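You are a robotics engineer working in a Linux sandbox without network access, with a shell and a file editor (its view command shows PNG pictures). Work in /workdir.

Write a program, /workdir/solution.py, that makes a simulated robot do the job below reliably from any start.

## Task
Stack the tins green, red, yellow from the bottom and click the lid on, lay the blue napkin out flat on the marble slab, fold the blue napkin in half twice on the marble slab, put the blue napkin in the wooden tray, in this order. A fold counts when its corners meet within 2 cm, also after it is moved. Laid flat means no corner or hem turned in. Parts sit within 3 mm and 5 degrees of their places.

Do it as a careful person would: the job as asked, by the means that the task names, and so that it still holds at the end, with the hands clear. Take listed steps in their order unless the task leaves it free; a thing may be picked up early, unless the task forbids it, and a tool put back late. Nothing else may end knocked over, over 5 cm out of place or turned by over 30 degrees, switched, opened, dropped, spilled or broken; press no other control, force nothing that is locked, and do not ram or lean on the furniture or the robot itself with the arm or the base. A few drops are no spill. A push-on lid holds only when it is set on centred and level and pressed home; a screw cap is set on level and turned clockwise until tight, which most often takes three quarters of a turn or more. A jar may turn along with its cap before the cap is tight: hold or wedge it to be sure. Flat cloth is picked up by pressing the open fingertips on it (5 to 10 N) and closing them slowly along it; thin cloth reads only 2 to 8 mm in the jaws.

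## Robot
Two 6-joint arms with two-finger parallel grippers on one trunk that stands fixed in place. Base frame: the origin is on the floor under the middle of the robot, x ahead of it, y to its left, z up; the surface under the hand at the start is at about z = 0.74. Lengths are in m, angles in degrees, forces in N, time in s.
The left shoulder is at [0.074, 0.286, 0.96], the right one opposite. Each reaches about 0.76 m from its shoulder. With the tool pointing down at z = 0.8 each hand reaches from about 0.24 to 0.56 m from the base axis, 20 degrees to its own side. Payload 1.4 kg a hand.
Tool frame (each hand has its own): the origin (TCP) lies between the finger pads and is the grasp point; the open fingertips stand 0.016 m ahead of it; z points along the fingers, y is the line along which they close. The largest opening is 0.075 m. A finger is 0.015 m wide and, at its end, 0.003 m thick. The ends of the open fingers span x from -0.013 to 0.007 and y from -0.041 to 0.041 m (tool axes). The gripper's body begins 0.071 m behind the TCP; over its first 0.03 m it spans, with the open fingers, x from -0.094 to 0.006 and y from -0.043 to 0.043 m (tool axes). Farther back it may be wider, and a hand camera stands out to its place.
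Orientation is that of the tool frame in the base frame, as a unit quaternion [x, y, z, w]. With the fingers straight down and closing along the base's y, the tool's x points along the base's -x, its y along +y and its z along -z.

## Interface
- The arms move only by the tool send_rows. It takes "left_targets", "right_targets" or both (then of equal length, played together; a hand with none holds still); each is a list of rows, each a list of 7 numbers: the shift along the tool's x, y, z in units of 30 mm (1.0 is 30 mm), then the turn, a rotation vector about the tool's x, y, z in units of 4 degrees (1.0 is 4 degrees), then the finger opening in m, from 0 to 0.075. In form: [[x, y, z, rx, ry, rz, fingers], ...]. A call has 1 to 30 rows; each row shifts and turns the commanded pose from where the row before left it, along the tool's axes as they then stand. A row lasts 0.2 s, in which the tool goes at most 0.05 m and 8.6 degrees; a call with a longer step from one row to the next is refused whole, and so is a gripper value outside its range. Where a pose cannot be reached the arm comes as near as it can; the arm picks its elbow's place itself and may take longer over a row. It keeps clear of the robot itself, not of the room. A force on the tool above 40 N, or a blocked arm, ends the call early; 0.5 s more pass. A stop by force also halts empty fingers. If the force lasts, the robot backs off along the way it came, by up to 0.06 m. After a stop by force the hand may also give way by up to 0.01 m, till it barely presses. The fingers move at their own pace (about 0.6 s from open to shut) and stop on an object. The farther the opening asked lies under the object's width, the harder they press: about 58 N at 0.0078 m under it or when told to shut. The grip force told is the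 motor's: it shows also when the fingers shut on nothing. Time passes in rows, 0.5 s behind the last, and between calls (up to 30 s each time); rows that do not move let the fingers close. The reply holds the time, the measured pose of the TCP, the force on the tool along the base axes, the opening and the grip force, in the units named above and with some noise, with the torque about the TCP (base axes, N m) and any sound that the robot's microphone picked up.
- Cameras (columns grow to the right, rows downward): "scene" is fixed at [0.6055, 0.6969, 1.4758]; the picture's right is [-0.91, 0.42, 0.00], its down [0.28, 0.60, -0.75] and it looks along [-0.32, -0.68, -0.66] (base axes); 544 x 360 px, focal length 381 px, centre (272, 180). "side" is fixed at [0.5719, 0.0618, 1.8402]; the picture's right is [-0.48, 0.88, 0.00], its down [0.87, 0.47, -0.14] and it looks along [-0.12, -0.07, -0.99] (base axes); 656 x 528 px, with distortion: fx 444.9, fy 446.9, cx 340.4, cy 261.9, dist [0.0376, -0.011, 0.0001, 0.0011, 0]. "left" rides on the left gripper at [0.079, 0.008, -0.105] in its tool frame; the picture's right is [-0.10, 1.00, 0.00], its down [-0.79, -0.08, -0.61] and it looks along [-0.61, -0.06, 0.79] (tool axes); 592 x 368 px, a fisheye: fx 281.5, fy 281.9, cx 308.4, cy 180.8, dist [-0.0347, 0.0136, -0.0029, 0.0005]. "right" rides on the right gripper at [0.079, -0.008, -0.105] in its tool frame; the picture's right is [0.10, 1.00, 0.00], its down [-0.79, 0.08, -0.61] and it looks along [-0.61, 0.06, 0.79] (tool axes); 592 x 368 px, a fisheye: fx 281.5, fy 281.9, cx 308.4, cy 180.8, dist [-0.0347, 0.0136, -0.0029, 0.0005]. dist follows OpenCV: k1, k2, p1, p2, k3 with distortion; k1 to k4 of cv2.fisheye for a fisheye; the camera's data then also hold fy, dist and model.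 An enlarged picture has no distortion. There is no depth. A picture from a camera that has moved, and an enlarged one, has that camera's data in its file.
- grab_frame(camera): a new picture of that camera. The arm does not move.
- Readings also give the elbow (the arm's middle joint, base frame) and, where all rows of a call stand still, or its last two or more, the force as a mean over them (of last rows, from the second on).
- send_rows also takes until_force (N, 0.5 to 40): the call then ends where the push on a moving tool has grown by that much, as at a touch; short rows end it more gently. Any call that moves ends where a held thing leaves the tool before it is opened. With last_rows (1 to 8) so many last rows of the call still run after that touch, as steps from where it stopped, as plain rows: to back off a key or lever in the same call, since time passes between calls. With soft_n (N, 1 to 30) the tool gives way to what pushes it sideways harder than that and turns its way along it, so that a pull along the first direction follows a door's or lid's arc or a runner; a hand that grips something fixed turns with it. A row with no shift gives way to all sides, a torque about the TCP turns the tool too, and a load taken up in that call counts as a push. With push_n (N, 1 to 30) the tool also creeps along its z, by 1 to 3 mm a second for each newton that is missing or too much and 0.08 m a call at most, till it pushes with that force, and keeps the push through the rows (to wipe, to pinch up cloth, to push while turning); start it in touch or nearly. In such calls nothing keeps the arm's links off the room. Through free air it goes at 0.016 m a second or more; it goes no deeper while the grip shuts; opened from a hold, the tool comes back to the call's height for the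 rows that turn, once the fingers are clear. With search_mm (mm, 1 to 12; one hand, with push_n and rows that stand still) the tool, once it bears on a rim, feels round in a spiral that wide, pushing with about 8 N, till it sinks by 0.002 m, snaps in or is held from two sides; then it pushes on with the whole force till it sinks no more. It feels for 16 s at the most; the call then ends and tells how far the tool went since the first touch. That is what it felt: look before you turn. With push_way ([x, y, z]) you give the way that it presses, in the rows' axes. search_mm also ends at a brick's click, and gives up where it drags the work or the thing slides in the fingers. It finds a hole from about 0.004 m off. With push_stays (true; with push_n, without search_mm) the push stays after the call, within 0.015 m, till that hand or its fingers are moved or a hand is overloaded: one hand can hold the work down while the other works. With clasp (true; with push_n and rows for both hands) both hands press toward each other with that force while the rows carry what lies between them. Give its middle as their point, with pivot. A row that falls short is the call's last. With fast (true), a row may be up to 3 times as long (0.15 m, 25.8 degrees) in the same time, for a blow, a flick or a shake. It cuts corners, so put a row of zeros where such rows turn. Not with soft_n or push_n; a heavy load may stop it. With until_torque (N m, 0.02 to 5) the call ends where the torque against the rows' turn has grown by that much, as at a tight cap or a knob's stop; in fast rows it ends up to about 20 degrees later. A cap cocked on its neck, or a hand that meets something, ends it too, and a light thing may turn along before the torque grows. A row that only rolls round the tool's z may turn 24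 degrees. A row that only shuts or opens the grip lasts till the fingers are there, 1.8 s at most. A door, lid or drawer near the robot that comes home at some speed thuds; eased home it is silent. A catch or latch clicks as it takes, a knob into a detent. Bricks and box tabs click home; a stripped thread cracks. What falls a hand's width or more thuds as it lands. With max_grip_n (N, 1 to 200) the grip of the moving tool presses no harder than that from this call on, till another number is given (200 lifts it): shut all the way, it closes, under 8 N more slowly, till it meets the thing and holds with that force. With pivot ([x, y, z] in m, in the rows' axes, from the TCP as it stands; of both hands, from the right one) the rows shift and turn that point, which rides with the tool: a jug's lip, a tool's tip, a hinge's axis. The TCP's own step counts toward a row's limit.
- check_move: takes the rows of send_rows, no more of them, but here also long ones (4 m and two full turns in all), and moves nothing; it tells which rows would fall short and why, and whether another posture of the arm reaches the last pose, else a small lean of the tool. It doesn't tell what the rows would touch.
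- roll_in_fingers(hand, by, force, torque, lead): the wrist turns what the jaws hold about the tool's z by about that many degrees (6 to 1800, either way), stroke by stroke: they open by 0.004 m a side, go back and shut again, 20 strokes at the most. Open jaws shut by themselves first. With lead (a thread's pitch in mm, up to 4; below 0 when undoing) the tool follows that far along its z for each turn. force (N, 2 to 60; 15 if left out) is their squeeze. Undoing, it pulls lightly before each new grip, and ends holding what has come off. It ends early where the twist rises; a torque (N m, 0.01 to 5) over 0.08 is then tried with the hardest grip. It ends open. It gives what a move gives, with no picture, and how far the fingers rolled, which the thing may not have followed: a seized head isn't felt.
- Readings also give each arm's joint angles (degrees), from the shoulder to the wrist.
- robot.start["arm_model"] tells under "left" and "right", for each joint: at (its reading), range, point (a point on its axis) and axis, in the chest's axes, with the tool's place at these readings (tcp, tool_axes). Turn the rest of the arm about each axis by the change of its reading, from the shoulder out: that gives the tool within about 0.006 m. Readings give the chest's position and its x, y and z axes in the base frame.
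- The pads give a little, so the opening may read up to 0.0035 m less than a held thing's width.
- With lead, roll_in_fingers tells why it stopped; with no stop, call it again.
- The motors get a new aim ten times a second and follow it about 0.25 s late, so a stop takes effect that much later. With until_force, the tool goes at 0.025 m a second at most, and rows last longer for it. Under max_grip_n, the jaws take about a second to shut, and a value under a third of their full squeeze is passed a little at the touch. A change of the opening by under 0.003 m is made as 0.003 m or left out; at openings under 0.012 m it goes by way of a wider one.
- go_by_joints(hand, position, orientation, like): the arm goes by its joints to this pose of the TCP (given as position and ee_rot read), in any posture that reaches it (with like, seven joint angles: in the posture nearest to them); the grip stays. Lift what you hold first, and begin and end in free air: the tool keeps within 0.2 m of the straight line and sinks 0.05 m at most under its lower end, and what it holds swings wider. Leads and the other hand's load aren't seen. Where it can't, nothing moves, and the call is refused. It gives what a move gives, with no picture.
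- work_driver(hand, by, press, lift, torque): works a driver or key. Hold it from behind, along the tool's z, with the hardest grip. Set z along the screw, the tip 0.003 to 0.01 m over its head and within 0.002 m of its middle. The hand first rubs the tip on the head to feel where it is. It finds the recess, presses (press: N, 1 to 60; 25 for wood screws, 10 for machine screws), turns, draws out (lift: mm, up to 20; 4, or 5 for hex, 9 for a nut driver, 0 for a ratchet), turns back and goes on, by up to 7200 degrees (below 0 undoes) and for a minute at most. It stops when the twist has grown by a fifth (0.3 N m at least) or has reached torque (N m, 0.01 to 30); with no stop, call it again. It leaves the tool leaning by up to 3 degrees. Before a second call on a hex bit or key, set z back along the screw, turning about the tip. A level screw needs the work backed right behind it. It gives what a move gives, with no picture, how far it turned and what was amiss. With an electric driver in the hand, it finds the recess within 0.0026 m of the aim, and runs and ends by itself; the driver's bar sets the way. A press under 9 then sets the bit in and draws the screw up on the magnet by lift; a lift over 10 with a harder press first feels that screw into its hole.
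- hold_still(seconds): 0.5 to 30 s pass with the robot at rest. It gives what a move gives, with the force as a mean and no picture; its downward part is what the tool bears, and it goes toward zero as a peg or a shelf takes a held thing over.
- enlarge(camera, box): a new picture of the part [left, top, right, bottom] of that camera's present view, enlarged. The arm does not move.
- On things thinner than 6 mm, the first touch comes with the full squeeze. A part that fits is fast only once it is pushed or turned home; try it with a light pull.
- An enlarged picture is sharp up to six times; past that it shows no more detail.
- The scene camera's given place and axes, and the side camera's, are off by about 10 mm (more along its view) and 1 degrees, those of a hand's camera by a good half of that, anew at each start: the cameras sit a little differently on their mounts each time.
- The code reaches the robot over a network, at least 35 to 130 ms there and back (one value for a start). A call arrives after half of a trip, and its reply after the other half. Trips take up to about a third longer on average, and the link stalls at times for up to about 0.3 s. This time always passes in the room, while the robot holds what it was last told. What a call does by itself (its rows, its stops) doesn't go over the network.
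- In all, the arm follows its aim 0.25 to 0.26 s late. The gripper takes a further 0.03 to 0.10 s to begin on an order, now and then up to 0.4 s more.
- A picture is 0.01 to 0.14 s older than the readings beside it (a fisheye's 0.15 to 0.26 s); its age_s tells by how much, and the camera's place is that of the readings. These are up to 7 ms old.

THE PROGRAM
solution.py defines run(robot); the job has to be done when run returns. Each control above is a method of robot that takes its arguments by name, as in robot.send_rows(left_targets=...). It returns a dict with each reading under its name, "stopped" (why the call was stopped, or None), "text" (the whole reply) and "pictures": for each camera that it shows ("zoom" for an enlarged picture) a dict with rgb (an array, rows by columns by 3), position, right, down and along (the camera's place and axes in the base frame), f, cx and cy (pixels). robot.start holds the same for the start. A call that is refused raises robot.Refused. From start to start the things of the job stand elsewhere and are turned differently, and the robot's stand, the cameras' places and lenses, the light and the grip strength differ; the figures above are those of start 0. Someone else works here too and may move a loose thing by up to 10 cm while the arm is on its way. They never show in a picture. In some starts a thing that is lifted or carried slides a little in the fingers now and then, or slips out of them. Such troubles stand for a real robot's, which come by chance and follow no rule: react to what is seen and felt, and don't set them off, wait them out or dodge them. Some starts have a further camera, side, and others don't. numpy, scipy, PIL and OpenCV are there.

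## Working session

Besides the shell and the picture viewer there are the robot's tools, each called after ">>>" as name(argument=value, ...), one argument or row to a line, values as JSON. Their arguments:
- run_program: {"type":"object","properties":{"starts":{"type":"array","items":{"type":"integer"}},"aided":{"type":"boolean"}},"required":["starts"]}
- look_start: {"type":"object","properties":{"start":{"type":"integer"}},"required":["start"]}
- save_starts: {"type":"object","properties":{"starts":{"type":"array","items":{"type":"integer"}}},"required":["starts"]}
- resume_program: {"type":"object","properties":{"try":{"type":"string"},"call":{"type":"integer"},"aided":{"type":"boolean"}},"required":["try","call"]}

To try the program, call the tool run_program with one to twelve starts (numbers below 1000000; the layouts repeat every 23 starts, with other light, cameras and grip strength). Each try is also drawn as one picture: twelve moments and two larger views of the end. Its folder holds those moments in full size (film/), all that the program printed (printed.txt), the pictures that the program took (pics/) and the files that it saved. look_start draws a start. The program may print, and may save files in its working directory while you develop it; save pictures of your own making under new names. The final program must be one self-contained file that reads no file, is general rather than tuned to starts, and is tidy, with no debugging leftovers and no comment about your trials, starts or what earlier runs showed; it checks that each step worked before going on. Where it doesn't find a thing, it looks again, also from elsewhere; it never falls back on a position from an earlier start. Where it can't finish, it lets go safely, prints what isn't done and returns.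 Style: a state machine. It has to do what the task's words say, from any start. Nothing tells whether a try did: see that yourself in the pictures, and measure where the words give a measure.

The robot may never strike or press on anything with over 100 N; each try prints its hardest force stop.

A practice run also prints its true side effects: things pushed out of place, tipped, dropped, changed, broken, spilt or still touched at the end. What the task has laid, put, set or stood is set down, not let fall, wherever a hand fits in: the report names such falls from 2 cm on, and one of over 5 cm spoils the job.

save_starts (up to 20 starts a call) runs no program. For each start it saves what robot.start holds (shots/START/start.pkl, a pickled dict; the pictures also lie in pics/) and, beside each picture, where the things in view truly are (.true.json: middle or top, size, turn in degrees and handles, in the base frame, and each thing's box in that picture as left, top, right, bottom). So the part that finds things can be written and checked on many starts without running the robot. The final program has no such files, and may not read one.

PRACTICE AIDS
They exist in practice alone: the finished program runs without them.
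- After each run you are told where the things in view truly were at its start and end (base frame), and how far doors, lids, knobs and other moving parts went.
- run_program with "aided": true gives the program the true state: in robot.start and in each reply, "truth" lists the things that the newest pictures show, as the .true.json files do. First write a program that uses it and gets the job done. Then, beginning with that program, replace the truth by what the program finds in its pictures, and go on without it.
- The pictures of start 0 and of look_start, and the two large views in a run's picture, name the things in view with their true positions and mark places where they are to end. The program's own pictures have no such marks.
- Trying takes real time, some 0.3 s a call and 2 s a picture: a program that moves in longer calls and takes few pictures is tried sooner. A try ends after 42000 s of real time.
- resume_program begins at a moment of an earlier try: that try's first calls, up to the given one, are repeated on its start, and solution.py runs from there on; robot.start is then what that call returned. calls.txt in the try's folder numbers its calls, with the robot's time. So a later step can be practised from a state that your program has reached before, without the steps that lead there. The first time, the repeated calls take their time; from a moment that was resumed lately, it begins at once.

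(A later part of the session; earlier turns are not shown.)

```bash
cd /workdir; cat src/e_napkin.py
```

```text
def within_reach(middle, sides, reach):
    """Draws a point between the hands towards the robot till neither hand is farther than reach from its arm's foot."""
    limits = [arm.chain.foot[0] + np.sqrt(reach ** 2 - (middle + side - arm.chain.foot)[1] ** 2) for arm, side in sides.items()]
    return np.r_[min(middle[0], *limits), middle[1:]]


class Napkin:
    """The napkin: how it lies, and how it is spread, folded and put away."""

    def __init__(self, rig):
        self.rig, self.hands = rig, ClothHands(rig)
        self.cloth, self.swatches = None, []

    @property
    def bench(self):
        """The near middle of the place, in reach of both arms, where the napkin is spread."""
        x, y, z = self.rig.slab.centre
        return np.array([max(x - 0.13, 0.29), y - 0.12, z])

    def lane(self):
        """Where the middle of the doubled napkin belongs: easy to lay out and to fold again."""
        x, y, z = self.rig.slab.centre
        return np.array([np.clip(0.385, x - 0.09, x + 0.02), y, z])

    # ------------------------------------------------------------ looking

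    def ground(self, centre, reach):
        plan = Plan(centre, reach, 0.001)
        plan.points = self.rig.on_surface(plan.points)
        return plan

    def observe(self, centre, radius=0.21):
        """Looks with a free hand till all of the napkin has been seen, but for the end that the right hand may hold."""
        rig, holders, views = self.rig, self.hands.holders, []
        arm = rig.left if holders else rig.nearer(centre)
        if not holders:
            rig.rest(rig.other(arm))
        hidden = disc(centre, radius)
        while len(hidden) > 3 and len(views) < 4:
            views.append(rig.go_look(arm, rig.on_surface(np.r_[hidden, ring(centre, radius)])))
            for top, width in (post for name, post in rig.posts.items() if name == "lid"):
                views[-1].cover(np.r_[ring(top, width + 0.004), ring(rig.on_surface(top), width + 0.004)])
            self.cloth = Cloth(self.ground(centre, 0.3), views)
            centre, hidden = self.cloth.centre, self.cloth.hidden
            if holders:
                hidden = hidden[hidden[:, 1] > self.cloth.outline[:, 1].max() - 0.15]

    def search(self):
        """Finds the napkin where it was last seen, or else round the slab."""
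        slab = self.rig.slab.centre
        zones = [slab + [0.1, -0.32, 0], slab, self.bench + 0.2 * AHEAD, slab + [0.1, 0.3, 0], slab + [0, -0.55, 0]]
        for zone in zones if self.cloth is None else [self.cloth.centre, *zones]:
            with contextlib.suppress(Setback):
                return self.observe(zone)
        raise Setback("the napkin is nowhere in sight")

    def locate_tray(self):
        """Finds the tray where it was last seen, or else round the slab."""
        rig = self.rig
        zones = [rig.slab.centre + [x, y, 0] for x, y in ((0.1, 0.32), (0.2, 0.3), (0, 0.36), (0.1, -0.32))]
        for zone in zones if rig.tray is None else [rig.tray.centre, *zones]:
            zone = at_height(zone, rig.table + TRAY_HEIGHT)
            for _ in range(2):
                view = rig.go_look(rig.nearer(zone), disc(zone, 0.19))
                score, tray = find_tray(view, zone)
                if score > 0.55 and view.shows(tray.outline(4)).mean() > 0.8:
                    rig.tray = tray
                    return
                zone = tray.centre if score > 0.3 else zone
        raise Setback("the wooden tray is not in sight")

    def shows_near_hem(self):
        right, left = self.cloth.near_hem()
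        return 0.26 < norm(left - right) < 0.335 and self.cloth.share > 0.45

    def has_shape(self, depth, width, slack):
        """Whether the napkin is a rectangle of these measures, with no hem or corner in by more than a slack."""
        corners = self.cloth.corners
        sides = np.roll(corners, -1, 0) - corners
        border = (corners + np.linspace(0, 1, 12)[:, None, None] * sides).reshape(-1, 3)
        lacks = [depth, width] * 2 - norm(sides)
        return lacks.min() > -0.03 and max(lacks.max(), self.cloth.gaps(border).max()) < slack

    def is_nearly_flat(self):
        return self.cloth.share > 0.85 and self.has_shape(NAPKIN_SIDE, NAPKIN_SIDE, 0.07)

    def is_flat(self):
        return self.has_shape(0.307, 0.307, 0.011) and self.cloth.share > 0.995

    def is_halved(self):
        return self.has_shape(0.154, 0.311, 0.025)

    def lies_at(self, place):
        """Whether the napkin is wholly on the slab, and about at a place."""
        return self.rig.slab.beyond(self.cloth.outline).max() < 0.004 and norm(level(self.cloth.centre - place)) < 0.05

    def is_quartered(self):
        return self.has_shape(0.154, 0.154, 0.025)

    def is_folded(self):
        return self.is_halved() or self.is_quartered()

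    def is_in_tray(self):
        return self.rig.tray.beyond(self.cloth.outline).max() < 0

    # ------------------------------------------------------------ spreading

    def best_bite(self, arm, costs, keenness):
        """The bite at the point of the outline where these costs and those of the pinch are least."""
        cloth = self.cloth
        costs = costs + 30 * np.maximum(arm.distance(cloth.outline) - 0.6, 0)
        options = [(costs[i], Bite(cloth.outline[i], cloth.inward[i], keenness)) for i in np.argsort(costs)[:80:4]]
        return min(options, key=lambda option: option[0] + self.hands.plan_pinches({arm: option[1]})[1])[1]

    def corner_bite(self, arm):
        """A bite on a hem beside what looks most like a free corner."""
        cloth = self.cloth
        merits = 3 * cloth.cornerness + 8 * norm(cloth.outline - cloth.centre)
        tips = merits == ndimage.maximum_filter1d(merits, 21, mode="wrap")
        merits = merits[tips] + self.rig.random.normal(0, 0.3, tips.sum())
        costs = (50 * np.abs(cdist(cloth.outline, cloth.outline[tips]) - 0.03) - merits).min(1)
        return self.best_bite(arm, costs - cloth.hemness, 0.7)

    def take_corner(self, arm):
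        """Takes hold near a corner; of a folded napkin it takes the top layer alone, so that the folds fall open."""
        if self.is_folded():
            corner, legs = self.cloth.corners[1], legs_of(self.cloth.corners)[1]
            point = corner + self.rig.random.uniform(0.036, 0.044) * legs.sum(0)
            self.hands.gather({arm: Bite.astride(point, legs[0], 0.042, 3.0)}, 6, 0.009)
        else:
            self.hands.pinch({arm: self.corner_bite(arm)})

    def is_in_reach(self):
        return self.rig.right.distance(self.cloth.corners[1] if self.is_folded() else self.cloth.outline).min() < 0.62

    def fetch(self):
        """Brings the napkin into the right arm's reach."""
        arm = self.rig.left
        self.rig.rest(self.rig.right)
        self.take_corner(arm)
        self.hands.carry({arm: [arm.tip + 0.15 * UP, self.rig.slab.centre + 0.36 * UP, self.bench + [0.08, 0, 0.04]]})
        self.hands.release([arm])

    def draw_out(self):
        """Lets the napkin hang from the right hand and drags it out to the right, so that a corner trails."""
        rig, arm, slab = self.rig, self.rig.right, self.rig.slab.centre
        start = np.array([self.bench[0] + 0.06, min(slab[1] + 0.13, 0.19), slab[2] + 0.42])
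        end = rig.on_surface(start - 0.52 * LEFT) + 0.03 * UP
        rig.rest(rig.left)
        self.take_corner(arm)
        self.hands.carry({arm: [arm.tip + 0.15 * UP, at_height((arm.tip + start) / 2, start[2] - 0.01), *drape(start, end)]})
        self.observe(end + 0.31 * LEFT, 0.15)

    def stretch(self):
        """Takes a hem well up from the trailing corner with the left hand and lays the napkin away, folded askew."""
        rig, cloth = self.rig, self.cloth
        spokes = norm(cloth.outline - cloth.outline[norm(cloth.outline - rig.right.tip).argmax()])
        self.hands.pinch({rig.left: self.best_bite(rig.left, 25 * np.abs(spokes - 0.13) - 1.5 * cloth.hemness, 1.0)})
        span = norm(rig.left.tip - rig.right.tip) + 0.02
        sides = {rig.left: span / 2 * LEFT, rig.right: -span / 2 * LEFT}
        end = within_reach(self.bench + 0.28 * AHEAD + 0.04 * UP, sides, 0.7)
        way = drape(self.bench + 0.27 * UP, end)
        self.hands.carry({arm: [arm.tip + 0.12 * UP, *way + side] for arm, side in sides.items()})
        self.hands.release(sides)
        self.observe(end + [-0.1, 0.04, 0], 0.23)

    def put_down(self):
        """Lowers whatever the hands still hold onto the bench and lets go."""
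        hands = self.hands
        hands.holders = [arm for arm in hands.holders if hands.holds_cloth(arm)]
        if hands.holders:
            try:
                middle = np.mean([arm.tip for arm in hands.holders], axis=0)
                if middle[2] > self.bench[2] + 0.07:
                    for arm in set(self.rig.arms) - set(hands.holders):
                        self.rig.rest(arm)
                    hands.carry({arm: [arm.tip - middle + self.bench + [0.12, 0, 0.04]] for arm in hands.holders})
            finally:
                hands.release(hands.holders)

    # ------------------------------------------------------------ laying flat

    def take_near_hem(self, goal):
        """Pinches the near hem with both hands; returns their offsets from its middle once it runs across, and the twist to that."""
        rig = self.rig
        right, left = self.cloth.near_hem()
        along = unit(level(left - right))
        inward, twist = np.cross(along, UP), np.pi / 2 - bearing(along)
        plans = []
        for insets in itertools.product((0.038, 0.052, 0.066), repeat=2):
            bites = {rig.left: Bite(left - insets[0] * along, inward), rig.right: Bite(right + insets[1] * along, inward)}
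            sides = {arm: (bite.edge - (left + right) / 2) @ along * LEFT for arm, bite in bites.items()}
            for arm, side in sides.items():
                bites[arm].later = self.hands.overturn(arm, goal + side, twist)
            plans.append((self.hands.plan_pinches(bites)[1] + 20 * sum(insets), bites, sides))
        _, bites, sides = min(plans, key=lambda plan: plan[0])
        self.hands.pinch(bites)
        return sides, twist

    def lay_flat(self):
        """Lets the napkin hang by its near hem beyond the slab and draws it out towards the robot."""
        slab = self.rig.slab.centre
        end = slab - (NAPKIN_SIDE / 2 - 0.03) * AHEAD + 0.028 * UP
        taut = (NAPKIN_SIDE + 0.015) / norm(np.subtract(*self.cloth.near_hem()))
        sides, twist = self.take_near_hem(end)
        top = within_reach(slab + 0.26 * AHEAD + 0.31 * UP, sides, 0.74)
        way = np.array([top, *drape(top - 0.05 * UP, end + 0.03 * AHEAD), end])
        self.hands.carry({arm: [arm.tip + 0.14 * UP, *way + taut * side] for arm, side in sides.items()}, twist, 0.9, 0.04)
        self.hands.release(sides)
        self.observe(slab, 0.23)

    def slide_to(self, place, square, force=6):
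        """Slides the napkin to a place and sets its sides along those of a square."""
        near_right, far_right, far_left, near_left = self.cloth.corners
        middle = self.cloth.corners.mean(0)
        twist = wrap(square.yaw - bearing(far_right + far_left - near_right - near_left), np.pi / 2)
        self.hands.slide(middle, place, twist, bearing(place - middle), np.array([0.02, 0, 0.05, -0.05]) * self.cloth.share, force)
        self.observe(place, norm(far_left - middle) + 0.015)

    def worst_flaw(self):
        """Where the napkin falls shortest of its square: that spot of the outline, the side's outward direction, and by how much."""
        cloth = self.cloth
        sides = np.roll(cloth.box, -1, 0) - cloth.box
        border = cloth.box[:, None] + np.linspace(0.02, 0.98, 25)[:, None] * sides[:, None]
        gaps = cloth.gaps(border.reshape(-1, 3)).reshape(4, -1) + np.maximum(0.305 - np.roll(norm(sides), 1), 0)[:, None]
        side = (gaps.max(1) + 2 * gaps.mean(1) + self.rig.random.normal([0, 0.002, -0.004, 0], 0.002)).argmax()
        spot = cloth.outline[norm(cloth.outline - border[side, gaps[side].argmax()]).argmin()]
        return spot, unit(np.cross(sides[side], UP)), gaps[side].max()

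    def scrape(self):
        """Slides the worst side off a free edge of the slab and back, so that the edge turns out what is tucked under."""
        slab, (_, side, gap) = self.rig.slab, self.worst_flaw()
        outward = max(slab.outward([0, 2, 3]), key=lambda way: way @ (side + 0.3 * AHEAD))
        twist = wrap(bearing(outward) - bearing(side))
        beyond = slab.centre + min(0.065 + max(1.7 * gap, 0.04), 0.17) * outward - 0.025 * abs(twist) * LEFT
        self.hands.slide(self.cloth.corners.mean(0), beyond, twist, bearing(side), [0, 0.05, -0.05, 0.1, -0.1])
        self.hands.slide(beyond, slab.centre, 0.0, bearing(slab.centre - beyond), [0.1, 0.05, 0, -0.05, -0.1])
        self.observe(slab.centre, 0.23)

    def sweep(self):
        """Brushes outward over the worst flaw, to turn out what lies folded on top."""
        spot, _, gap = self.worst_flaw()
        inward = unit(self.cloth.inward[norm(self.cloth.outline - spot) < 0.015].sum(0))
        self.hands.sweep(self.rig.nearer(spot), spot + min(gap + 0.025, 0.055) * inward, -inward)
        self.observe(self.cloth.centre, 0.23)

    # ------------------------------------------------------------ folding

    def find_corner(self, swatch, index):
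        """Looks down on one of the outline's corners; returns where the top layer has the corner that a swatch shows."""
        rig, corners = self.rig, self.cloth.corners
        guess, legs = corners[index] + 0.006 * UP, legs_of(corners)[index]
        arm = rig.nearer(guess)
        rig.rest(rig.other(arm))
        view = rig.go_look(arm, disc(guess + 0.02 * legs.sum(0), 0.08))
        found, fit = swatch.find([view], guess + 0.005 * legs.sum(0), legs, 15, 0)
        return at_height(found if fit > 0.5 else guess, corners[index, 2])

    def fold_once(self):
        """Lifts the napkin by its middle line and lays the hanging halves out together; returns by how much their corners miss."""
        rig, hands, corners = self.rig, self.hands, self.cloth.corners
        self.swatches = [Swatch(self.cloth.views, *corner) for corner in zip(corners, legs_of(corners))]
        middle, along = corners.mean(0), unit(corners[2:].sum(0) - corners[:2].sum(0))
        sides = {rig.left: 0.139 * LEFT, rig.right: -0.139 * LEFT}
        top = self.lane + [0.19, 0, 0.16]
        rise = np.array([at_height(0.6 * middle + 0.4 * top, top[2] - 0.01), top])
        descent = np.r_[drape(top - 0.02 * UP, self.lane + [-0.06 + PP['drag1'], 0, 0.015], 1.1), [self.lane + [-0.06, 0, 0.013]]]
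        hands.gather({arm: Bite.astride(middle + 0.97 * side[1] * along, np.cross(along, UP), PP['w1']) for arm, side in sides.items()}, 7)
        hands.carry({arm: [arm.tip + 0.05 * UP, *rise + side] for arm, side in sides.items()}, np.pi / 2 - bearing(along))
        hands.carry({arm: descent + side for arm, side in sides.items()}, 0.0, PP['lean1'])
        hands.release(sides)
        self.observe(self.lane, 0.2)
        return max(norm(self.find_corner(self.swatches[index], index) - self.cloth.corners[index]) for index in (1, 2))

    def fold_twice(self):
        """Does the same to the doubled napkin with one hand, whose wide pinch takes up both layers."""
        rig, hands, corners = self.rig, self.hands, self.cloth.corners
        middle, along = corners.mean(0), unit(corners[2:].sum(0) - corners[:2].sum(0))
        twist, top = np.pi / 2 - bearing(along), self.lane + [0, -0.14, 0.16]
        rise = [middle + 0.05 * UP, at_height(0.6 * middle + 0.4 * top, top[2] - 0.01), top]
        descent = drape(top - 0.02 * UP, self.lane + [0, 0.09, 0.02], 1.1)
        arm = rig.nearer(self.lane + 0.13 * LEFT)
        hands.gather({arm: Bite.astride(middle + PP['off2'] * np.cross(along, UP), along, JAW_OPEN)}, PP['f2'], PP['lift2'])
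        hands.carry({arm: rise}, twist, rigour=100)
        hands.carry({arm: descent}, 0.0, 0.7, rigour=100)
        hands.release([arm])
        self.observe(self.lane + 0.04 * LEFT, 0.13)
        return norm(self.find_corner(self.swatches[2], 1) - self.cloth.corners[1])

    # ------------------------------------------------------------ putting away

    @property
    def trayward(self):
        """The direction along the tray's sides that leads from the slab into it."""
        return max(self.rig.tray.outward(np.arange(4)), key=lambda out: out @ (self.rig.tray.centre - self.rig.slab.centre))

    def line_up(self):
        """Slides the packet to where the slab lies straight before the tray."""
        slab, tray = self.rig.slab, self.rig.tray
        place = tray.centre - (self.trayward @ (tray.centre - slab.centre) - 0.06) * self.trayward
        self.slide_to(slab.centre + np.clip(level(place - slab.centre), -0.11, 0.11), tray, 10)

    def put_away(self):
        """Pinches the packet across its last fold and draws it over the rim, that fold first."""
        rig, tray = self.rig, self.rig.tray
        arm, corners, onward = rig.nearer(tray.centre), self.cloth.corners, self.trayward
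        edge = max((corners + np.roll(corners, 1, 0)) / 2, key=lambda middle: middle @ onward)
        spoke = edge - corners.mean(0)
        twist = wrap(bearing(onward) - bearing(spoke))
        end = at_height(tray.centre + (norm(spoke) - 0.008) * onward, rig.table + TRAY_FLOOR + 0.01)
        way = end + np.array([[-0.26, 0.025], [-0.2, 0.045], [-0.14, 0.055], [-0.09, 0.05], [-0.045, 0.035], [0, 0]]) @ [onward, UP]
        way = way[(way - edge) @ onward >= min((end - edge) @ onward, 0)]
        bite = Bite(edge, -unit(spoke), 20.0, 0.022 + 0.003 * (self.hands.misses % 3), np.radians(8),
                    self.hands.stiff_carry(arm, way, yawed(twist)))
        self.hands.pinch({arm: bite})
        self.hands.carry({arm: [arm.tip + 0.02 * UP + 0.01 * onward, *way]}, twist, 0.0, 0.015, 100)
        self.hands.release([arm])
        self.observe(tray.centre, 0.16)
```

```bash
cd /workdir; sed -n 58,185p src/c_rig.py; cat src/f_job.py
```

```text
        """How the whole arm is displaced; the readings are about right in the home posture."""
        home = self.chain.forward(self.chain.home + self._bend(self.chain.home, errors))
        return shifted(small_pose(errors[18:]), self.chain.tool[:3, 3]) @ pose(np.eye(3), -home[:3, 3])

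    def true_pose(self, angles, errors=None, play=None):
        errors = self.errors if errors is None else errors
        bent = angles + self._bend(angles, errors) + (self.play if play is None else play)
        return self._stand(errors) @ self.chain.forward(bent)

    def camera_in_hand(self, errors=None):
        errors = self.errors if errors is None else errors
        return self.mount @ small_pose(errors[12:18])

    def solve(self, target):
        """The joint readings at which the hand truly has a pose, and the degrees of room there."""
        angles, room = self.chain.solve(inverse(self._stand(self.errors)) @ target)
        angles = angles - self._bend(angles, self.errors) - self.play
        return angles, np.minimum(self.chain.solve(self.chain.forward(angles))[1], room + 2)

    @property
    def pose(self):
        return self.true_pose(self.angles)

    @property
    def tip(self):
        return self.pose[:3, 3]

    def shifted_aims(self, shifts):
        return self.solve(shifted(self.true_pose(self.aim), shifts))[0]

    def rows(self, track, openings):
        """The rows for send_rows that lead through a list of joint aims."""
        poses = self.chain.forward(track) @ pose(np.eye(3), -TIP_AHEAD * UP)
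        steps = inverse(poses[:-1]) @ poses[1:]
        return np.c_[steps[:, :3, 3] / 0.03, np.degrees(rotvec_of(steps[:, :3, :3])) / 4, np.broadcast_to(openings, len(steps))]

    def outward(self, point):
        return bearing(point - self.chain.foot)

    def distance(self, point):
        return norm(level(point - self.chain.foot))

    def balls(self, angles, opening=None):
        """The middles of balls with ARM_RADII that wrap the arm, from the fingertips to the shoulder."""
        points, axes = self.chain.joints(angles)
        shoulder, elbow, knuckle, wrist = np.moveaxis(points[..., 1:5, :], -2, 0)
        motor = wrist - 0.06 * self.chain.signs[4] * axes[..., 4, :]
        limbs = np.stack([motor, wrist, *np.linspace(knuckle, elbow, 4), *np.linspace(elbow, shoulder, 4)[1:]], -2)
        hand = HAND_BALLS[:, :3] + HAND_BALLS[:, 3:4] * [0, self.opening if opening is None else opening, 0]
        return np.concatenate([apply(self.true_pose(angles), hand), limbs], -2)


class Rig:
    """Both arms with their cameras, and what they have to keep clear of."""

    def __init__(self, robot):
        self.robot = robot
        self.arms = self.left, self.right = [Arm(name, robot.start) for name in HANDS]
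        self.slab, self.tray = None, None
        self.posts = {"mast": (2 * UP, 0.04)}
        self.sounds = ""
        self.random = np.random.default_rng(0)

    def other(self, arm):
        return self.right if arm is self.left else self.left

    def nearer(self, point):
        return min(self.arms, key=lambda arm: arm.distance(point))

    @property
    def table(self):
        return TABLE_HEIGHT if self.slab is None else self.slab.centre[2] - SLAB_THICKNESS

    def on_surface(self, points):
        heights = SLAB_THICKNESS * (self.slab.beyond(level(points)) < 0)
        if self.tray is not None:
            beyond = self.tray.beyond(level(points))
            heights = np.select([beyond < -TRAY_WALL, beyond < 0], [TRAY_FLOOR, TRAY_HEIGHT], heights)
        return at_height(points, self.table + heights)

    # ------------------------------------------------------------ keeping clear

    def clearance(self, arm, angles, opening=JAW_OPEN, ignore=(), other_balls=None):
        """The least distance of the arm from the table, the robot and the upright things in posts."""
        balls, other = arm.balls(angles, opening), self.other(arm)
        others = other.balls(other.angles) if other_balls is None else other_balls
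        hand, both_radii = slice(len(HAND_BALLS)), ARM_RADII[:, None] + ARM_RADII
        past_trunk = np.where(LEFT, np.abs(balls), balls) - np.abs(arm.chain.foot) - [0.11, 0.12, -0.05]
        gaps = [(balls[..., 4:, 2] - ARM_RADII[4:]).min(-1) - self.table - TRAY_HEIGHT + 0.004,
                arms_apart(balls, others),
                (norm(balls[..., hand, None, :] - balls[..., None, -3:, :]) - both_radii[hand, -3:]).min((-1, -2)) - 0.015,
                (norm(np.maximum(past_trunk, 0)) - ARM_RADII)[..., :-3].min(-1)]
        for name, (top, radius) in self.posts.items():
            if name not in ignore:
                beside, above = norm(level(balls - top)) - radius, balls[..., 2] - top[2]
                gaps.append((np.hypot(np.maximum(beside, 0), np.maximum(above, 0)) - ARM_RADII).min(-1))
        return np.min(gaps, axis=0)

    def strain(self, arm, targets, opening, ignore=(), other_balls=None):
        """A cost for poses: small in easy reach, infinite out of reach or too close to something."""
        angles, room = arm.solve(targets)
        clear = self.clearance(arm, angles, opening, ignore, other_balls)
        cost = np.maximum(12 - room, 0) / 12 + np.maximum(0.025 - clear, 0) / 0.025
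        return np.where((room > 2) & (clear > 0.004), cost, np.inf)

    @staticmethod
    def cheapest_route(arm, options, costs, start):
        """Picks one pose from each row of options so that costs and joint travel are least; returns poses and cost."""
        totals, previous, choices = np.zeros(1), arm.solve(start)[0][None], []
        for angles, cost in zip(arm.solve(options)[0], costs):
            ways = totals + 10 * cdist(angles, previous, "sqeuclidean")
            totals, previous = ways.min(1) + cost, angles
            choices.append(ways.argmin(1))
        picks = [totals.argmin()]
        for choice in choices[:0:-1]:
            picks.insert(0, choice[picks[0]])
        return options[np.arange(len(options)), picks], totals.min()

    # ------------------------------------------------------------ moving

    def note(self, reply):
        for arm in self.arms:
            arm.read(reply)
        self.sounds += " ".join(line for line in reply["text"].splitlines() if line.startswith("heard"))

    def wait(self, seconds=0.5):
        self.note(self.robot.hold_still(seconds=seconds))



# ---------------------------------------------------------------- the job

class Job:
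    """The state machine: each state is a method that returns the name of the next one."""

    AFTER_SETBACK = {"calibrate": "calibrate", "find_parts": "find_parts", "move_part": "find_parts"}
    PATIENCE = {"calibrate": 4, "find_parts": 10, "fold_once": 8, "finish": 3}
    REMEDIES = ("scrape", "sweep", "scrape", "sweep", "scrape")

    def __init__(self, robot):
        self.rig = Rig(robot)
        self.tiffin, self.napkin = Tiffin(self.rig), Napkin(self.rig)
        self.state, self.visits = "calibrate", collections.Counter()
        self.folds, self.layings, self.remedies = 0, 0, 0

    def calibrate(self):
        self.rig.locate_slab()
        self.rig.calibrate()
        return "find_parts"

    def find_parts(self):
        if self.tiffin.next is None:
            return "find_napkin"
        self.tiffin.survey()
        return "move_part"

    def move_part(self):
        self.tiffin.move_next()
        return "move_part" if self.tiffin.next else "find_napkin"

    def find_napkin(self):
        self.napkin.search()
        return self.next_for_napkin()

    def next_for_napkin(self):
        """The state that follows from how the napkin lies; a fold only counts while the napkin keeps its shape."""
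        napkin = self.napkin
        if self.folds == 2 and napkin.is_quartered():
            napkin.locate_tray()
            if napkin.is_in_tray():
                return "finish"
            return "tuck_in" if self.rig.tray.beyond(napkin.cloth.centre) < -0.055 else "line_up"
        if self.folds == 1 and napkin.is_halved():
            return "fold_twice" if napkin.lies_at(napkin.lane) else "centre"
        self.folds = 0
        if napkin.is_flat():
            return "fold_once" if napkin.lies_at(self.rig.slab.centre) else "centre"
        if napkin.is_nearly_flat() and self.remedies < len(self.REMEDIES):
            self.remedies += 1
            return self.REMEDIES[self.remedies - 1]
        if napkin.shows_near_hem() and not napkin.is_folded() and self.layings < 2:
            return "lay_flat"
        return "draw_out" if napkin.is_in_reach() else "fetch"

    def fetch(self):
        self.napkin.fetch()
        return "find_napkin"

    def draw_out(self):
        self.layings, self.remedies = 0, 0
        self.napkin.draw_out()
        return "stretch"

    def stretch(self):
        self.napkin.stretch()
        return self.next_for_napkin()

    def lay_flat(self):
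        self.layings, self.remedies = self.layings + 1, 0
        self.napkin.lay_flat()
        return self.next_for_napkin()

    def scrape(self):
        self.napkin.scrape()
        return self.next_for_napkin()

    def sweep(self):
        self.napkin.sweep()
        return self.next_for_napkin()

    def centre(self):
        self.napkin.slide_to(self.napkin.lane if self.folds else self.rig.slab.centre, self.rig.slab)
        return self.next_for_napkin()

    def fold_once(self):
        self.folds = 1 if self.napkin.fold_once() <= FOLD_TOLERANCE else 0
        return self.next_for_napkin()

    def fold_twice(self):
        self.folds = 2 if self.napkin.fold_twice() <= FOLD_TOLERANCE else 0
        return self.next_for_napkin()

    def line_up(self):
        if self.rig.slab.beyond(self.napkin.cloth.centre) < -0.04:
            self.napkin.line_up()
        return "put_away" if self.napkin.is_quartered() else "find_napkin"

    def put_away(self):
        self.napkin.put_away()
        return self.next_for_napkin()

    def tuck_in(self):
        self.napkin.slide_to(self.rig.tray.centre, self.rig.tray, 10)
        return self.next_for_napkin()

    def finish(self):
        for arm in self.rig.arms:
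            self.rig.rest(arm)
        return "done"

    def step(self):
        """Runs one state; after a setback the hands put down what they hold, and the robot looks again."""
        try:
            self.state = getattr(self, self.state)()
        except (Setback, self.rig.robot.Refused) as setback:
            self.report(setback)
            self.state = self.AFTER_SETBACK.get(self.state, "find_napkin")
            with contextlib.suppress(Setback, self.rig.robot.Refused):
                self.tiffin.put_back()
                self.napkin.put_down()

    def report(self, setback):
        print(f"Setback in {self.state}: {setback}")

    def left_to_do(self):
        stacking = ["click the lid on" if name == "lid" else f"stack the {name} tin" for name in PARTS[len(self.tiffin.stack):]]
        folding = ["lay the napkin flat and fold it", "fold the napkin a second time", "put the napkin in the tray"]
        return stacking + folding[self.folds:]

    def run(self):
        while self.state != "done" and self.visits[self.state] < self.PATIENCE.get(self.state, 30):
            self.visits[self.state] += 1
            self.step()
        if self.state == "done":
            print("The job is done.")
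            return
        with contextlib.suppress(Setback, self.rig.robot.Refused):
            self.finish()
        print("Not done: " + "; ".join(self.left_to_do()) + ".")


def run(robot):
    Job(robot).run()
```

```bash
cd /workdir; cat exp/two.py; echo ------; cat exp/k.py; echo -----; cat exp/common.py; echo ----; cat exp/loop.py; cat dev/x.sh
```

```text
def yaw_of(p): return bearing(-(turn_onto(p[:3,2],-UP)@p[:3,0]))
def two_bites(K,E,k,e,on):
    hem=unit(e-k)
    away=lambda w:(lambda poses,yaws:3*np.maximum(0.35-poses[:,:3,2]@w,0))
    return {K:Bite(k+0.022*hem,on,5.0,0.03,np.radians(5),away(hem)),E:Bite(e+0.02*on,unit(-hem+0.4*on),1.5,0.022,np.radians(6),lambda poses,yaws:3*(0.8+poses[:,2,2])**2*10+3*np.maximum(poses[:,:3,2]@hem,0))}
def two_route(h,starts,ends,pts,rigour):
    wishes={a:pose(blend(starts[a],ends[a],np.linspace(0,1,len(pts[a])+1)[1:])[:,:3,:3],pts[a]) for a in starts}; plans=[]
    for order in itertools.permutations(wishes):
        routes,total,balls={},0.0,NO_ARM
        for arm in order:
            routes[arm],cost=h.nearest_route(arm,starts[arm],wishes[arm],balls,rigour)
            total,balls=total+cost,arm.balls(arm.solve(routes[arm])[0],0.025)[:,None]
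        plans.append((routes,total))
    return plans[0] if np.isfinite(plans[0][1]) else plans[1]
ARCH=np.array([[0.07,0.035],[0.2,0.08],[0.35,0.115],[0.5,0.13],[0.65,0.11],[0.8,0.07],[0.92,0.035],[1,0.012]])
def two_plan(h,K,E,starts,bites,gk,ge,on):
    hem=unit(ge-gk); z=h.rig.slab.centre[2]
    goal={K:gk+0.022*hem-0.03*on,E:ge-0.028*on-0.02*hem}; pts={}
    for a in(K,E): p=starts[a][:3,3]; pts[a]=at_height(p+ARCH[:,:1]*(goal[a]-p),z+ARCH[:,1])
    i=bites[E].inward; back=i-2*(i@on)*on
    ends={K:hand_pose(goal[K],yaw_of(starts[K]),0.75,bearing(-on+0.5*hem)),E:hand_pose(goal[E],yaw_of(starts[E])+YE*wrap(bearing(-back)-bearing(i)),0.7,bearing(-hem-0.5*on))}
    return two_route(h,{K:starts[K],E:starts[E]},ends,pts,1)
YE=0.7
def _ground(self,centre,reach):
    plan=Plan(centre,reach,0.001); p=self.rig.on_surface(plan.points)
    p[...,2]=np.maximum(p[...,2],self.rig.slab.centre[2]-np.maximum(self.rig.slab.beyond(p)-0.02,0)/3); plan.points=p; return plan
Napkin.ground=_ground
def scoop_poses(rig,edge,inward,w=0.04,bite=0.025,lam=1.08):
    R=hand_pose(edge,bearing(inward)-np.pi/2,lam,bearing(inward)); n=R[:3,1]*np.sign(R[2,1]); ov=rig.slab.beyond(edge)
    pts=at_height(edge,rig.table)+np.array([[-0.02,0.05],[-0.012,0.012],[-0.012,0.003],[ov-0.004,0.002],[ov-0.004,0.014],[bite,0.015]])@[inward,UP]
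    return pose(R[:3,:3],pts+w/2*n)
def scoop(h,arm,edge,inward):
    rig=h.rig; P=scoop_poses(rig,edge,inward); st=lambda i:log('NOTE',mm(arm.tip-P[i,:3,3]),arm.force)
    rig.travel(arm,P[0],0.04); st(0); rig.follow({arm:P[1:3]},0.015); rig.settle({arm:P[2]},0.0015,2); st(2); close_up(rig,arm,0.06)
    rig.follow({arm:P[3:4]},0.005); st(3); close_up(rig,arm,0.06)
    rig.follow({arm:P[4:]},0.005); st(5); close_up(rig,arm,0.06); h.holders.append(arm); rig.set_jaws({arm:0.0}); close_up(rig,arm,0.06)
    log('NOTE in hand',mm(apply(inverse(arm.pose),truec(rig))))
def scoop(h,arm,edge,inward,w=0.03,bite=0.022):
    rig=h.rig; P=scoop_poses(rig,edge,inward,w,bite); st=lambda i:log('NOTE',mm(arm.tip-P[i,:3,3]),arm.force); n=P[0,:3,1]*np.sign(P[0,2,1])
    rig.travel(arm,P[0],w); rig.follow({arm:P[1:3]},0.015); rig.settle({arm:P[2]},0.0012,3); st(2)
    rig.send({arm:arm.shifted_aims(np.linspace(0,P[3,:3,3]-P[2,:3,3],4)[1:])}); st(3); rig.follow({arm:shifted(P[4:],0.004*UP)},0.006); st(5); close_up(rig,arm,0.06); h.holders.append(arm)
    shut=np.array([0.25,0.5,1]); rig.send({arm:arm.shifted_aims(-shut[:,None]*w/2*n)},{arm:(1-shut)*w}); close_up(rig,arm,0.06)
    log('NOTE in hand',mm(apply(inverse(arm.pose),truec(rig))[2:]),arm.opening,mm(arm.tip-edge))
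def knife(h,arm,start,goal,inward,w=0.04,bite=0.025,lam=1.08):
    rig=h.rig; R=hand_pose(start,bearing(inward)-np.pi/2,lam,bearing(inward)); n=R[:3,1]*np.sign(R[2,1])
    pts=np.r_[start+np.array([[-0.03,0.05],[-0.015,0.012],[-0.015,0.003],[bite,0.003]])@[inward,UP],[goal+bite*inward+0.003*UP]]; P=pose(R[:3,:3],pts+w/2*n)
    st=lambda i:log('NOTE',mm(arm.tip-P[i,:3,3]),arm.force)
    rig.travel(arm,P[0],w); rig.follow({arm:P[1:3]},0.015); rig.settle({arm:P[2]},0.0015,2); st(2); close_up(rig,arm,0.06)
    rig.send({arm:arm.shifted_aims(np.linspace(0,pts[3]-pts[2],5)[1:])}); st(3); close_up(rig,arm,0.06)
    rig.send({arm:arm.shifted_aims(np.linspace(0,pts[4]-pts[3],9)[1:])}); st(4); rig.settle({arm:P[4]},0.002,2); st(4); close_up(rig,arm,0.06); h.holders.append(arm)
    shut=np.array([0.25,0.5,1]); rig.send({arm:arm.shifted_aims(-shut[:,None]*w/2*n)},{arm:(1-shut)*w}); close_up(rig,arm,0.06)
    log('NOTE in hand',mm(apply(inverse(arm.pose),truec(rig))[2:]),arm.opening,mm(arm.tip-goal))
def scoop(h,arm,edge,inward,w=0.03,bite=0.021,lam=1.08):
    rig=h.rig; R=hand_pose(edge,bearing(inward)-np.pi/2,lam,bearing(inward)); n=R[:3,1]*np.sign(R[2,1]); ov=rig.slab.beyond(edge); log('NOTE overhang',mm(ov))
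    pts=at_height(edge,rig.table)+np.array([[-0.02,0.05],[-0.012,0.012],[-0.012,0.002],[ov-0.002,0.002],[ov-0.002,0.016],[bite,0.015]])@[inward,UP]; P=pose(R[:3,:3],pts+w/2*n)
    st=lambda i:log('NOTE',mm(arm.tip-P[i,:3,3]),arm.force)
    rig.travel(arm,P[0],w); rig.follow({arm:P[1:3]},0.015); rig.settle({arm:P[2]},0.0012,3)
    rig.send({arm:arm.shifted_aims(np.r_[np.linspace(pts[2],pts[3],4)[1:],np.linspace(pts[3],pts[4],3)]-pts[2])}); st(4); rig.settle({arm:P[4]},0.0015,3); st(4)
    rig.send({arm:arm.shifted_aims(np.linspace(0,pts[5]-pts[4],3)[1:])}); st(5); close_up(rig,arm,0.06); h.holders.append(arm)
    shut=np.array([0.25,0.5,1]); rig.send({arm:arm.shifted_aims(-shut[:,None]*w/2*n)},{arm:(1-shut)*w}); close_up(rig,arm,0.06)
    log('NOTE in hand',mm(apply(inverse(arm.pose),truec(rig))[2:]),arm.opening,mm(arm.tip-edge))
def routes2(h,wishes,rigour):
    plans=[]
    for order in itertools.permutations(wishes):
        routes,total,balls={},0.0,NO_ARM
        for arm in order:
            routes[arm],cost=h.nearest_route(arm,arm.pose,wishes[arm],balls,rigour)
            total,balls=total+cost,arm.balls(arm.solve(routes[arm])[0],0.025)[:,None]
        plans.append((routes,total))
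    routes,total=min(plans,key=lambda p:p[1]); log('NOTE cost',round(total,1),*[[desc(p) for p in r[[len(r)//2,-1]]] for r in routes.values()]); assert np.isfinite(total); return routes
def crease_pinch(h,L,c):
    G=legs_of(c)
    for d in(3,1.5,4.5):
        try: return h.pinch({L:Bite(c[0]+0.022*G[0][1],G[0][0],20.0,0.021,np.radians(d),lambda poses,yaws:10*np.maximum(0.3+poses[:,1,2],0)+10*(yaws>0))})
        except Setback: pass
    assert 0
def fold_over(job,c,drag=0.1):
    rig=job.rig; h=job.napkin.hands; L,R=arms=rig.arms; G=legs_of(c); base={R:c[1],L:c[0]}; g={R:G[1],L:G[0]}
    off={a:level(a.tip-base[a])@np.linalg.pinv(g[a]) for a in arms}; log('NOTE off',[mm(o) for o in off.values()]); on=unit(c[2:].sum(0)-c[:2].sum(0)); y0=yaw_of(L.pose); b=bearing(on)
    def wishes(ends,way):
        s,z,t=np.array(way).T; pts={a:ends[a]+off[a][0]*g[a][0]+np.outer(s+off[a][1]*np.cos(np.pi*t),on)+np.outer(z-off[a][1]*np.sin(np.pi*t),UP) for a in arms}
        return {R:hand_pose(pts[R],b-np.pi/2+0*t,1.08-1.7*t,b+0*t),L:hand_pose(pts[L],y0+3.0*t,0.35+0.4*np.sin(np.pi*t),b-np.pi+np.pi/2*np.minimum(2*t,1))}
    def shot(t,p,rr): fixed('scene',p,rr,t); relc(rig,t,1)
    rig.follow(routes2(h,wishes(base,[[-0.02,0.035,0.08],[-0.04,0.07,0.17],[-0.04,0.11,0.28],[0.0,0.14,0.4],[0.05,0.14,0.5],[0.09,0.115,0.6]]),2),0.025); shot('hang',c.mean(0)+[0,-0.07,0.06],0.14)
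    t=truec(rig); c2=c+level(t[:2].mean(0)-c[2]); log('NOTE dragged',mm(c2[0]-c[0])); rig.look(R,disc(c2[2],0.07)); checkpoint(job)
    rig.follow(routes2(h,wishes({R:c2[2],L:c2[3]},[[-0.09,0.09,0.68],[-0.06,0.06,0.78],[-0.03,0.03,0.9],[0,0.005,1]]),2),0.015); p=c2[2:].mean(0)-0.06*on; shot('down',p,0.11); checkpoint(job)
    log('NOTE',mm(R.tip-c2[2]),mm(L.tip-c2[3])); close_up(rig,R,0.07)
    h.holders=[]; rig.set_jaws(dict.fromkeys(arms,0.012)); out={R:on,L:unit(on-1.5*AHEAD)}
    rig.follow({a:h.nearest_route(a,a.pose,shifted(a.pose,np.array([[0.01,0.006],[0.025,0.008],[0.04,0.008],[0.04,0.04]])@[out[a],UP]))[0] for a in arms},0.012)
    for a in arms: rig.rest(a)
    shot('released',p,0.11)
------
moment('140_start15',329); moment('121_start15',322)
def f(job,rig,n):
    r=runno(); h=n.hands; sl=rig.slab.centre; L,R=arms=rig.arms
    n.slide_to(np.array([0.36,sl[1]-0.185+0.155-0.01,sl[2]]),Square(sl,rig.slab.yaw-0.12,0.3)); checkpoint(job); log('NOTE ck',SPY.n)
    c=n.cloth.corners; G=legs_of(c); log('NOTE',mm(truec(rig)-c[1]),mm(rig.slab.beyond(c))); rig.rest(L)
    scoop(h,R,c[1]+0.024*G[1][0],G[1][1]); crease_pinch(h,L,c); checkpoint(job); log('NOTE ck',SPY.n)
    fold_over(job,c)
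auto(f)
-----
mm=lambda x:(np.array(x)*1e3).round().astype(int).tolist()
def runno(): return int(os.getcwd().split('/runs/')[1][:3])
def truec(rig):
    sl=rig.slab; return sl.centre+(np.array(tru('blue napkin')['own_corners'])-SPY.truth['marble slab']['top'])@yawed(sl.yaw).T
def spread4(tag=''):
    if 'blue napkin' not in SPY.truth: return
    c=np.array(tru('blue napkin')['own_corners']); d=cdist(c,c)[np.triu_indices(4,1)]; log('SPREAD',tag,mm(d[d<0.15]),mm(c-[0,0,0.75]),'top',mm(tru('blue napkin')['top_z']-0.75))
MOMENTS={}
def moment(run,ck,call=None):
    for l in open(f'/workdir/runs/{run}/calls.txt'):
        if l.split()[0]==str(call or ck): MOMENTS[float(l.split()[1])]=(run,ck,call or ck)
def moment2(run,ck,run2,call):
    for l in open(f'/workdir/runs/{run2}/calls.txt'):
        if l.split()[0]==str(call): MOMENTS[float(l.split()[1])]=(run,ck,call)
def auto(f):
    global run
    def run(robot):
        k=min(MOMENTS,key=lambda k:abs(k-robot.start['time'])); job=quick(robot,*MOMENTS[k]); log('FROM',MOMENTS[k]); job.__dict__.setdefault('leeway',1.0)
        try: f(job,job.rig,job.napkin)
        except Exception: log(traceback.format_exc())
        log('END')
STOP=(); ONCE=True
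def main(job):
    while job.state!='done' and job.visits[job.state]<30 and job.state not in STOP:
        s=job.state; job.visits[s]+=1; job.step()
        if s in('fold_once','fold_twice','put_away'):
            fixed('scene',job.napkin.cloth.centre,0.14 if s=='fold_once' else 0.1,s); spread4(s)
            if ONCE and (s=='put_away' and job.state!='find_napkin' or not job.folds and job.state!='find_napkin'): break
def onward(job,rig,n): job.state='find_napkin'; main(job)
def relc(rig,tag,ref=2):
    c=truec(rig); d=cdist(c,c).max(); log('REL',tag,mm(c-at_height(c[ref],rig.slab.centre[2])),'max3',mm(d),'max2',mm(cdist(c[:,:2],c[:,:2]).max()),'ref',mm(c[ref,:2]),'top',mm(tru('blue napkin')['top_z']-0.75))
_rel=ClothHands.release
def _rel2(h,arms): arms=list(arms); log('  release at',[round(a.opening*1e3,1) for a in arms]); _rel(h,arms)
ClothHands.release=_rel2
def rec(tag,rig,**k):
    if 'blue napkin' in SPY.truth: pickle.dump(dict(tag=tag,n=SPY.n,true=truec(rig),top=tru('blue napkin')['top_z'],tips={a.name:a.pose for a in rig.arms},jaws={a.name:a.opening for a in rig.arms},**k),open('rec.pkl','ab'))
def _around(name):
    f=getattr(Napkin,name)
    def g(n):
        rec('before '+name,n.rig,est=n.cloth.corners); r=f(n); rec('after '+name,n.rig,est=n.cloth.corners,box=n.cloth.box,r=r); log('  RESULT',name,r and round(r*1e3)); return r
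    setattr(Napkin,name,g)
for _n in('fold_once','fold_twice','line_up','put_away'): _around(_n)
_wrap(Napkin,'worst_flaw',lambda n,r:log('  flaw',mm(r[0]-n.cloth.centre)[:2],r[1].round(1)[:2],mm(r[2])))
JAM=0.0075; PP=dict(w1=0.042,lean1=0.6,drag1=0.005,off2=0,f2=14,lift2=0)
_wrap(Rig,'set_jaws',lambda rig,r,o:max(o.values())==0 and JOB[0].napkin.hands.holders and log('  shut',[round(a.opening*1e3,1) for a in o]))
_wrap(ClothHands,'pinch',lambda h,*a:rec('pinched',h.rig)); _wrap(ClothHands,'gather',lambda h,*a:rec('pinched',h.rig))
_wrap(Swatch,'find',lambda s,r,views,guess,legs,*a:rec('find',JOB[0].rig,guess=guess,legs=legs,tints=s.tints,found=r,est=JOB[0].napkin.cloth.corners))
_wrap(Napkin,'put_away',lambda n,r:n.find_corner(n.swatches[2],1))
----
FOLD_TOLERANCE=np.inf; LIMIT=1e9; SOFT,HARD=4300,5500
def _carried(h,r,ways,*a,**k):
    if JOB[0].state in('fold_once','fold_twice'):
        fixed('scene',np.mean([a.tip for a in ways],0)-0.04*UP,0.16 if len(ways)>1 else 0.12,'carried'); rec('carried',h.rig)
_wrap(ClothHands,'carry',_carried)
def _shut(rig,r,o):
    if max(o.values())==0 and JOB[0].state in('fold_once','fold_twice'):
        for a in o: close_up(rig,a,0.07)
_wrap(Rig,'set_jaws',_shut)
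def main(job):
    rnd=np.random.default_rng(int(os.getcwd().split('start')[-1].split('/')[0])+1000*runno()); el=lambda:time.time()-SPY.t0; errors=0
    while job.state!='done' and el()<HARD+400*job.folds and errors<5 and job.visits['find_parts']<10:
        s=job.state; job.visits[s]+=1
        if s in('fold_once','fold_twice'):
            PP.update({k:float(rnd.choice(v)) for k,v in CHOICES.items()}); log('PP',PP); rec('PP',job.rig,pp=dict(PP))
        try:
            job.step()
            if s in('fold_once','fold_twice','put_away') and job.state!='find_napkin':
                fixed('scene',job.napkin.cloth.centre,0.14 if s=='fold_once' else 0.1,s); spread4(s)
                c=np.array(tru('blue napkin')['own_corners']); d=np.sort(cdist(c,c)[np.triu_indices(4,1)])
                if job.folds and (d[1]>0.022 if s=='fold_once' else s=='fold_twice' and el()<SOFT):
                    job.folds=0; job.state=job.next_for_napkin()
        except Exception: log(traceback.format_exc()); errors+=1; job.state='find_napkin'
CHOICES=dict(w1=[0.04,0.046],lean1=[0.6,1.05],drag1=[0.005,0.06],off2=[0,0.015],f2=[8,16],lift2=[0,0.003])
#!/bin/bash
cd /workdir; dev/mkexp.sh src/*.py dev/hooks.py dev/jobhooks.py dev/clothhooks.py "$@"
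```

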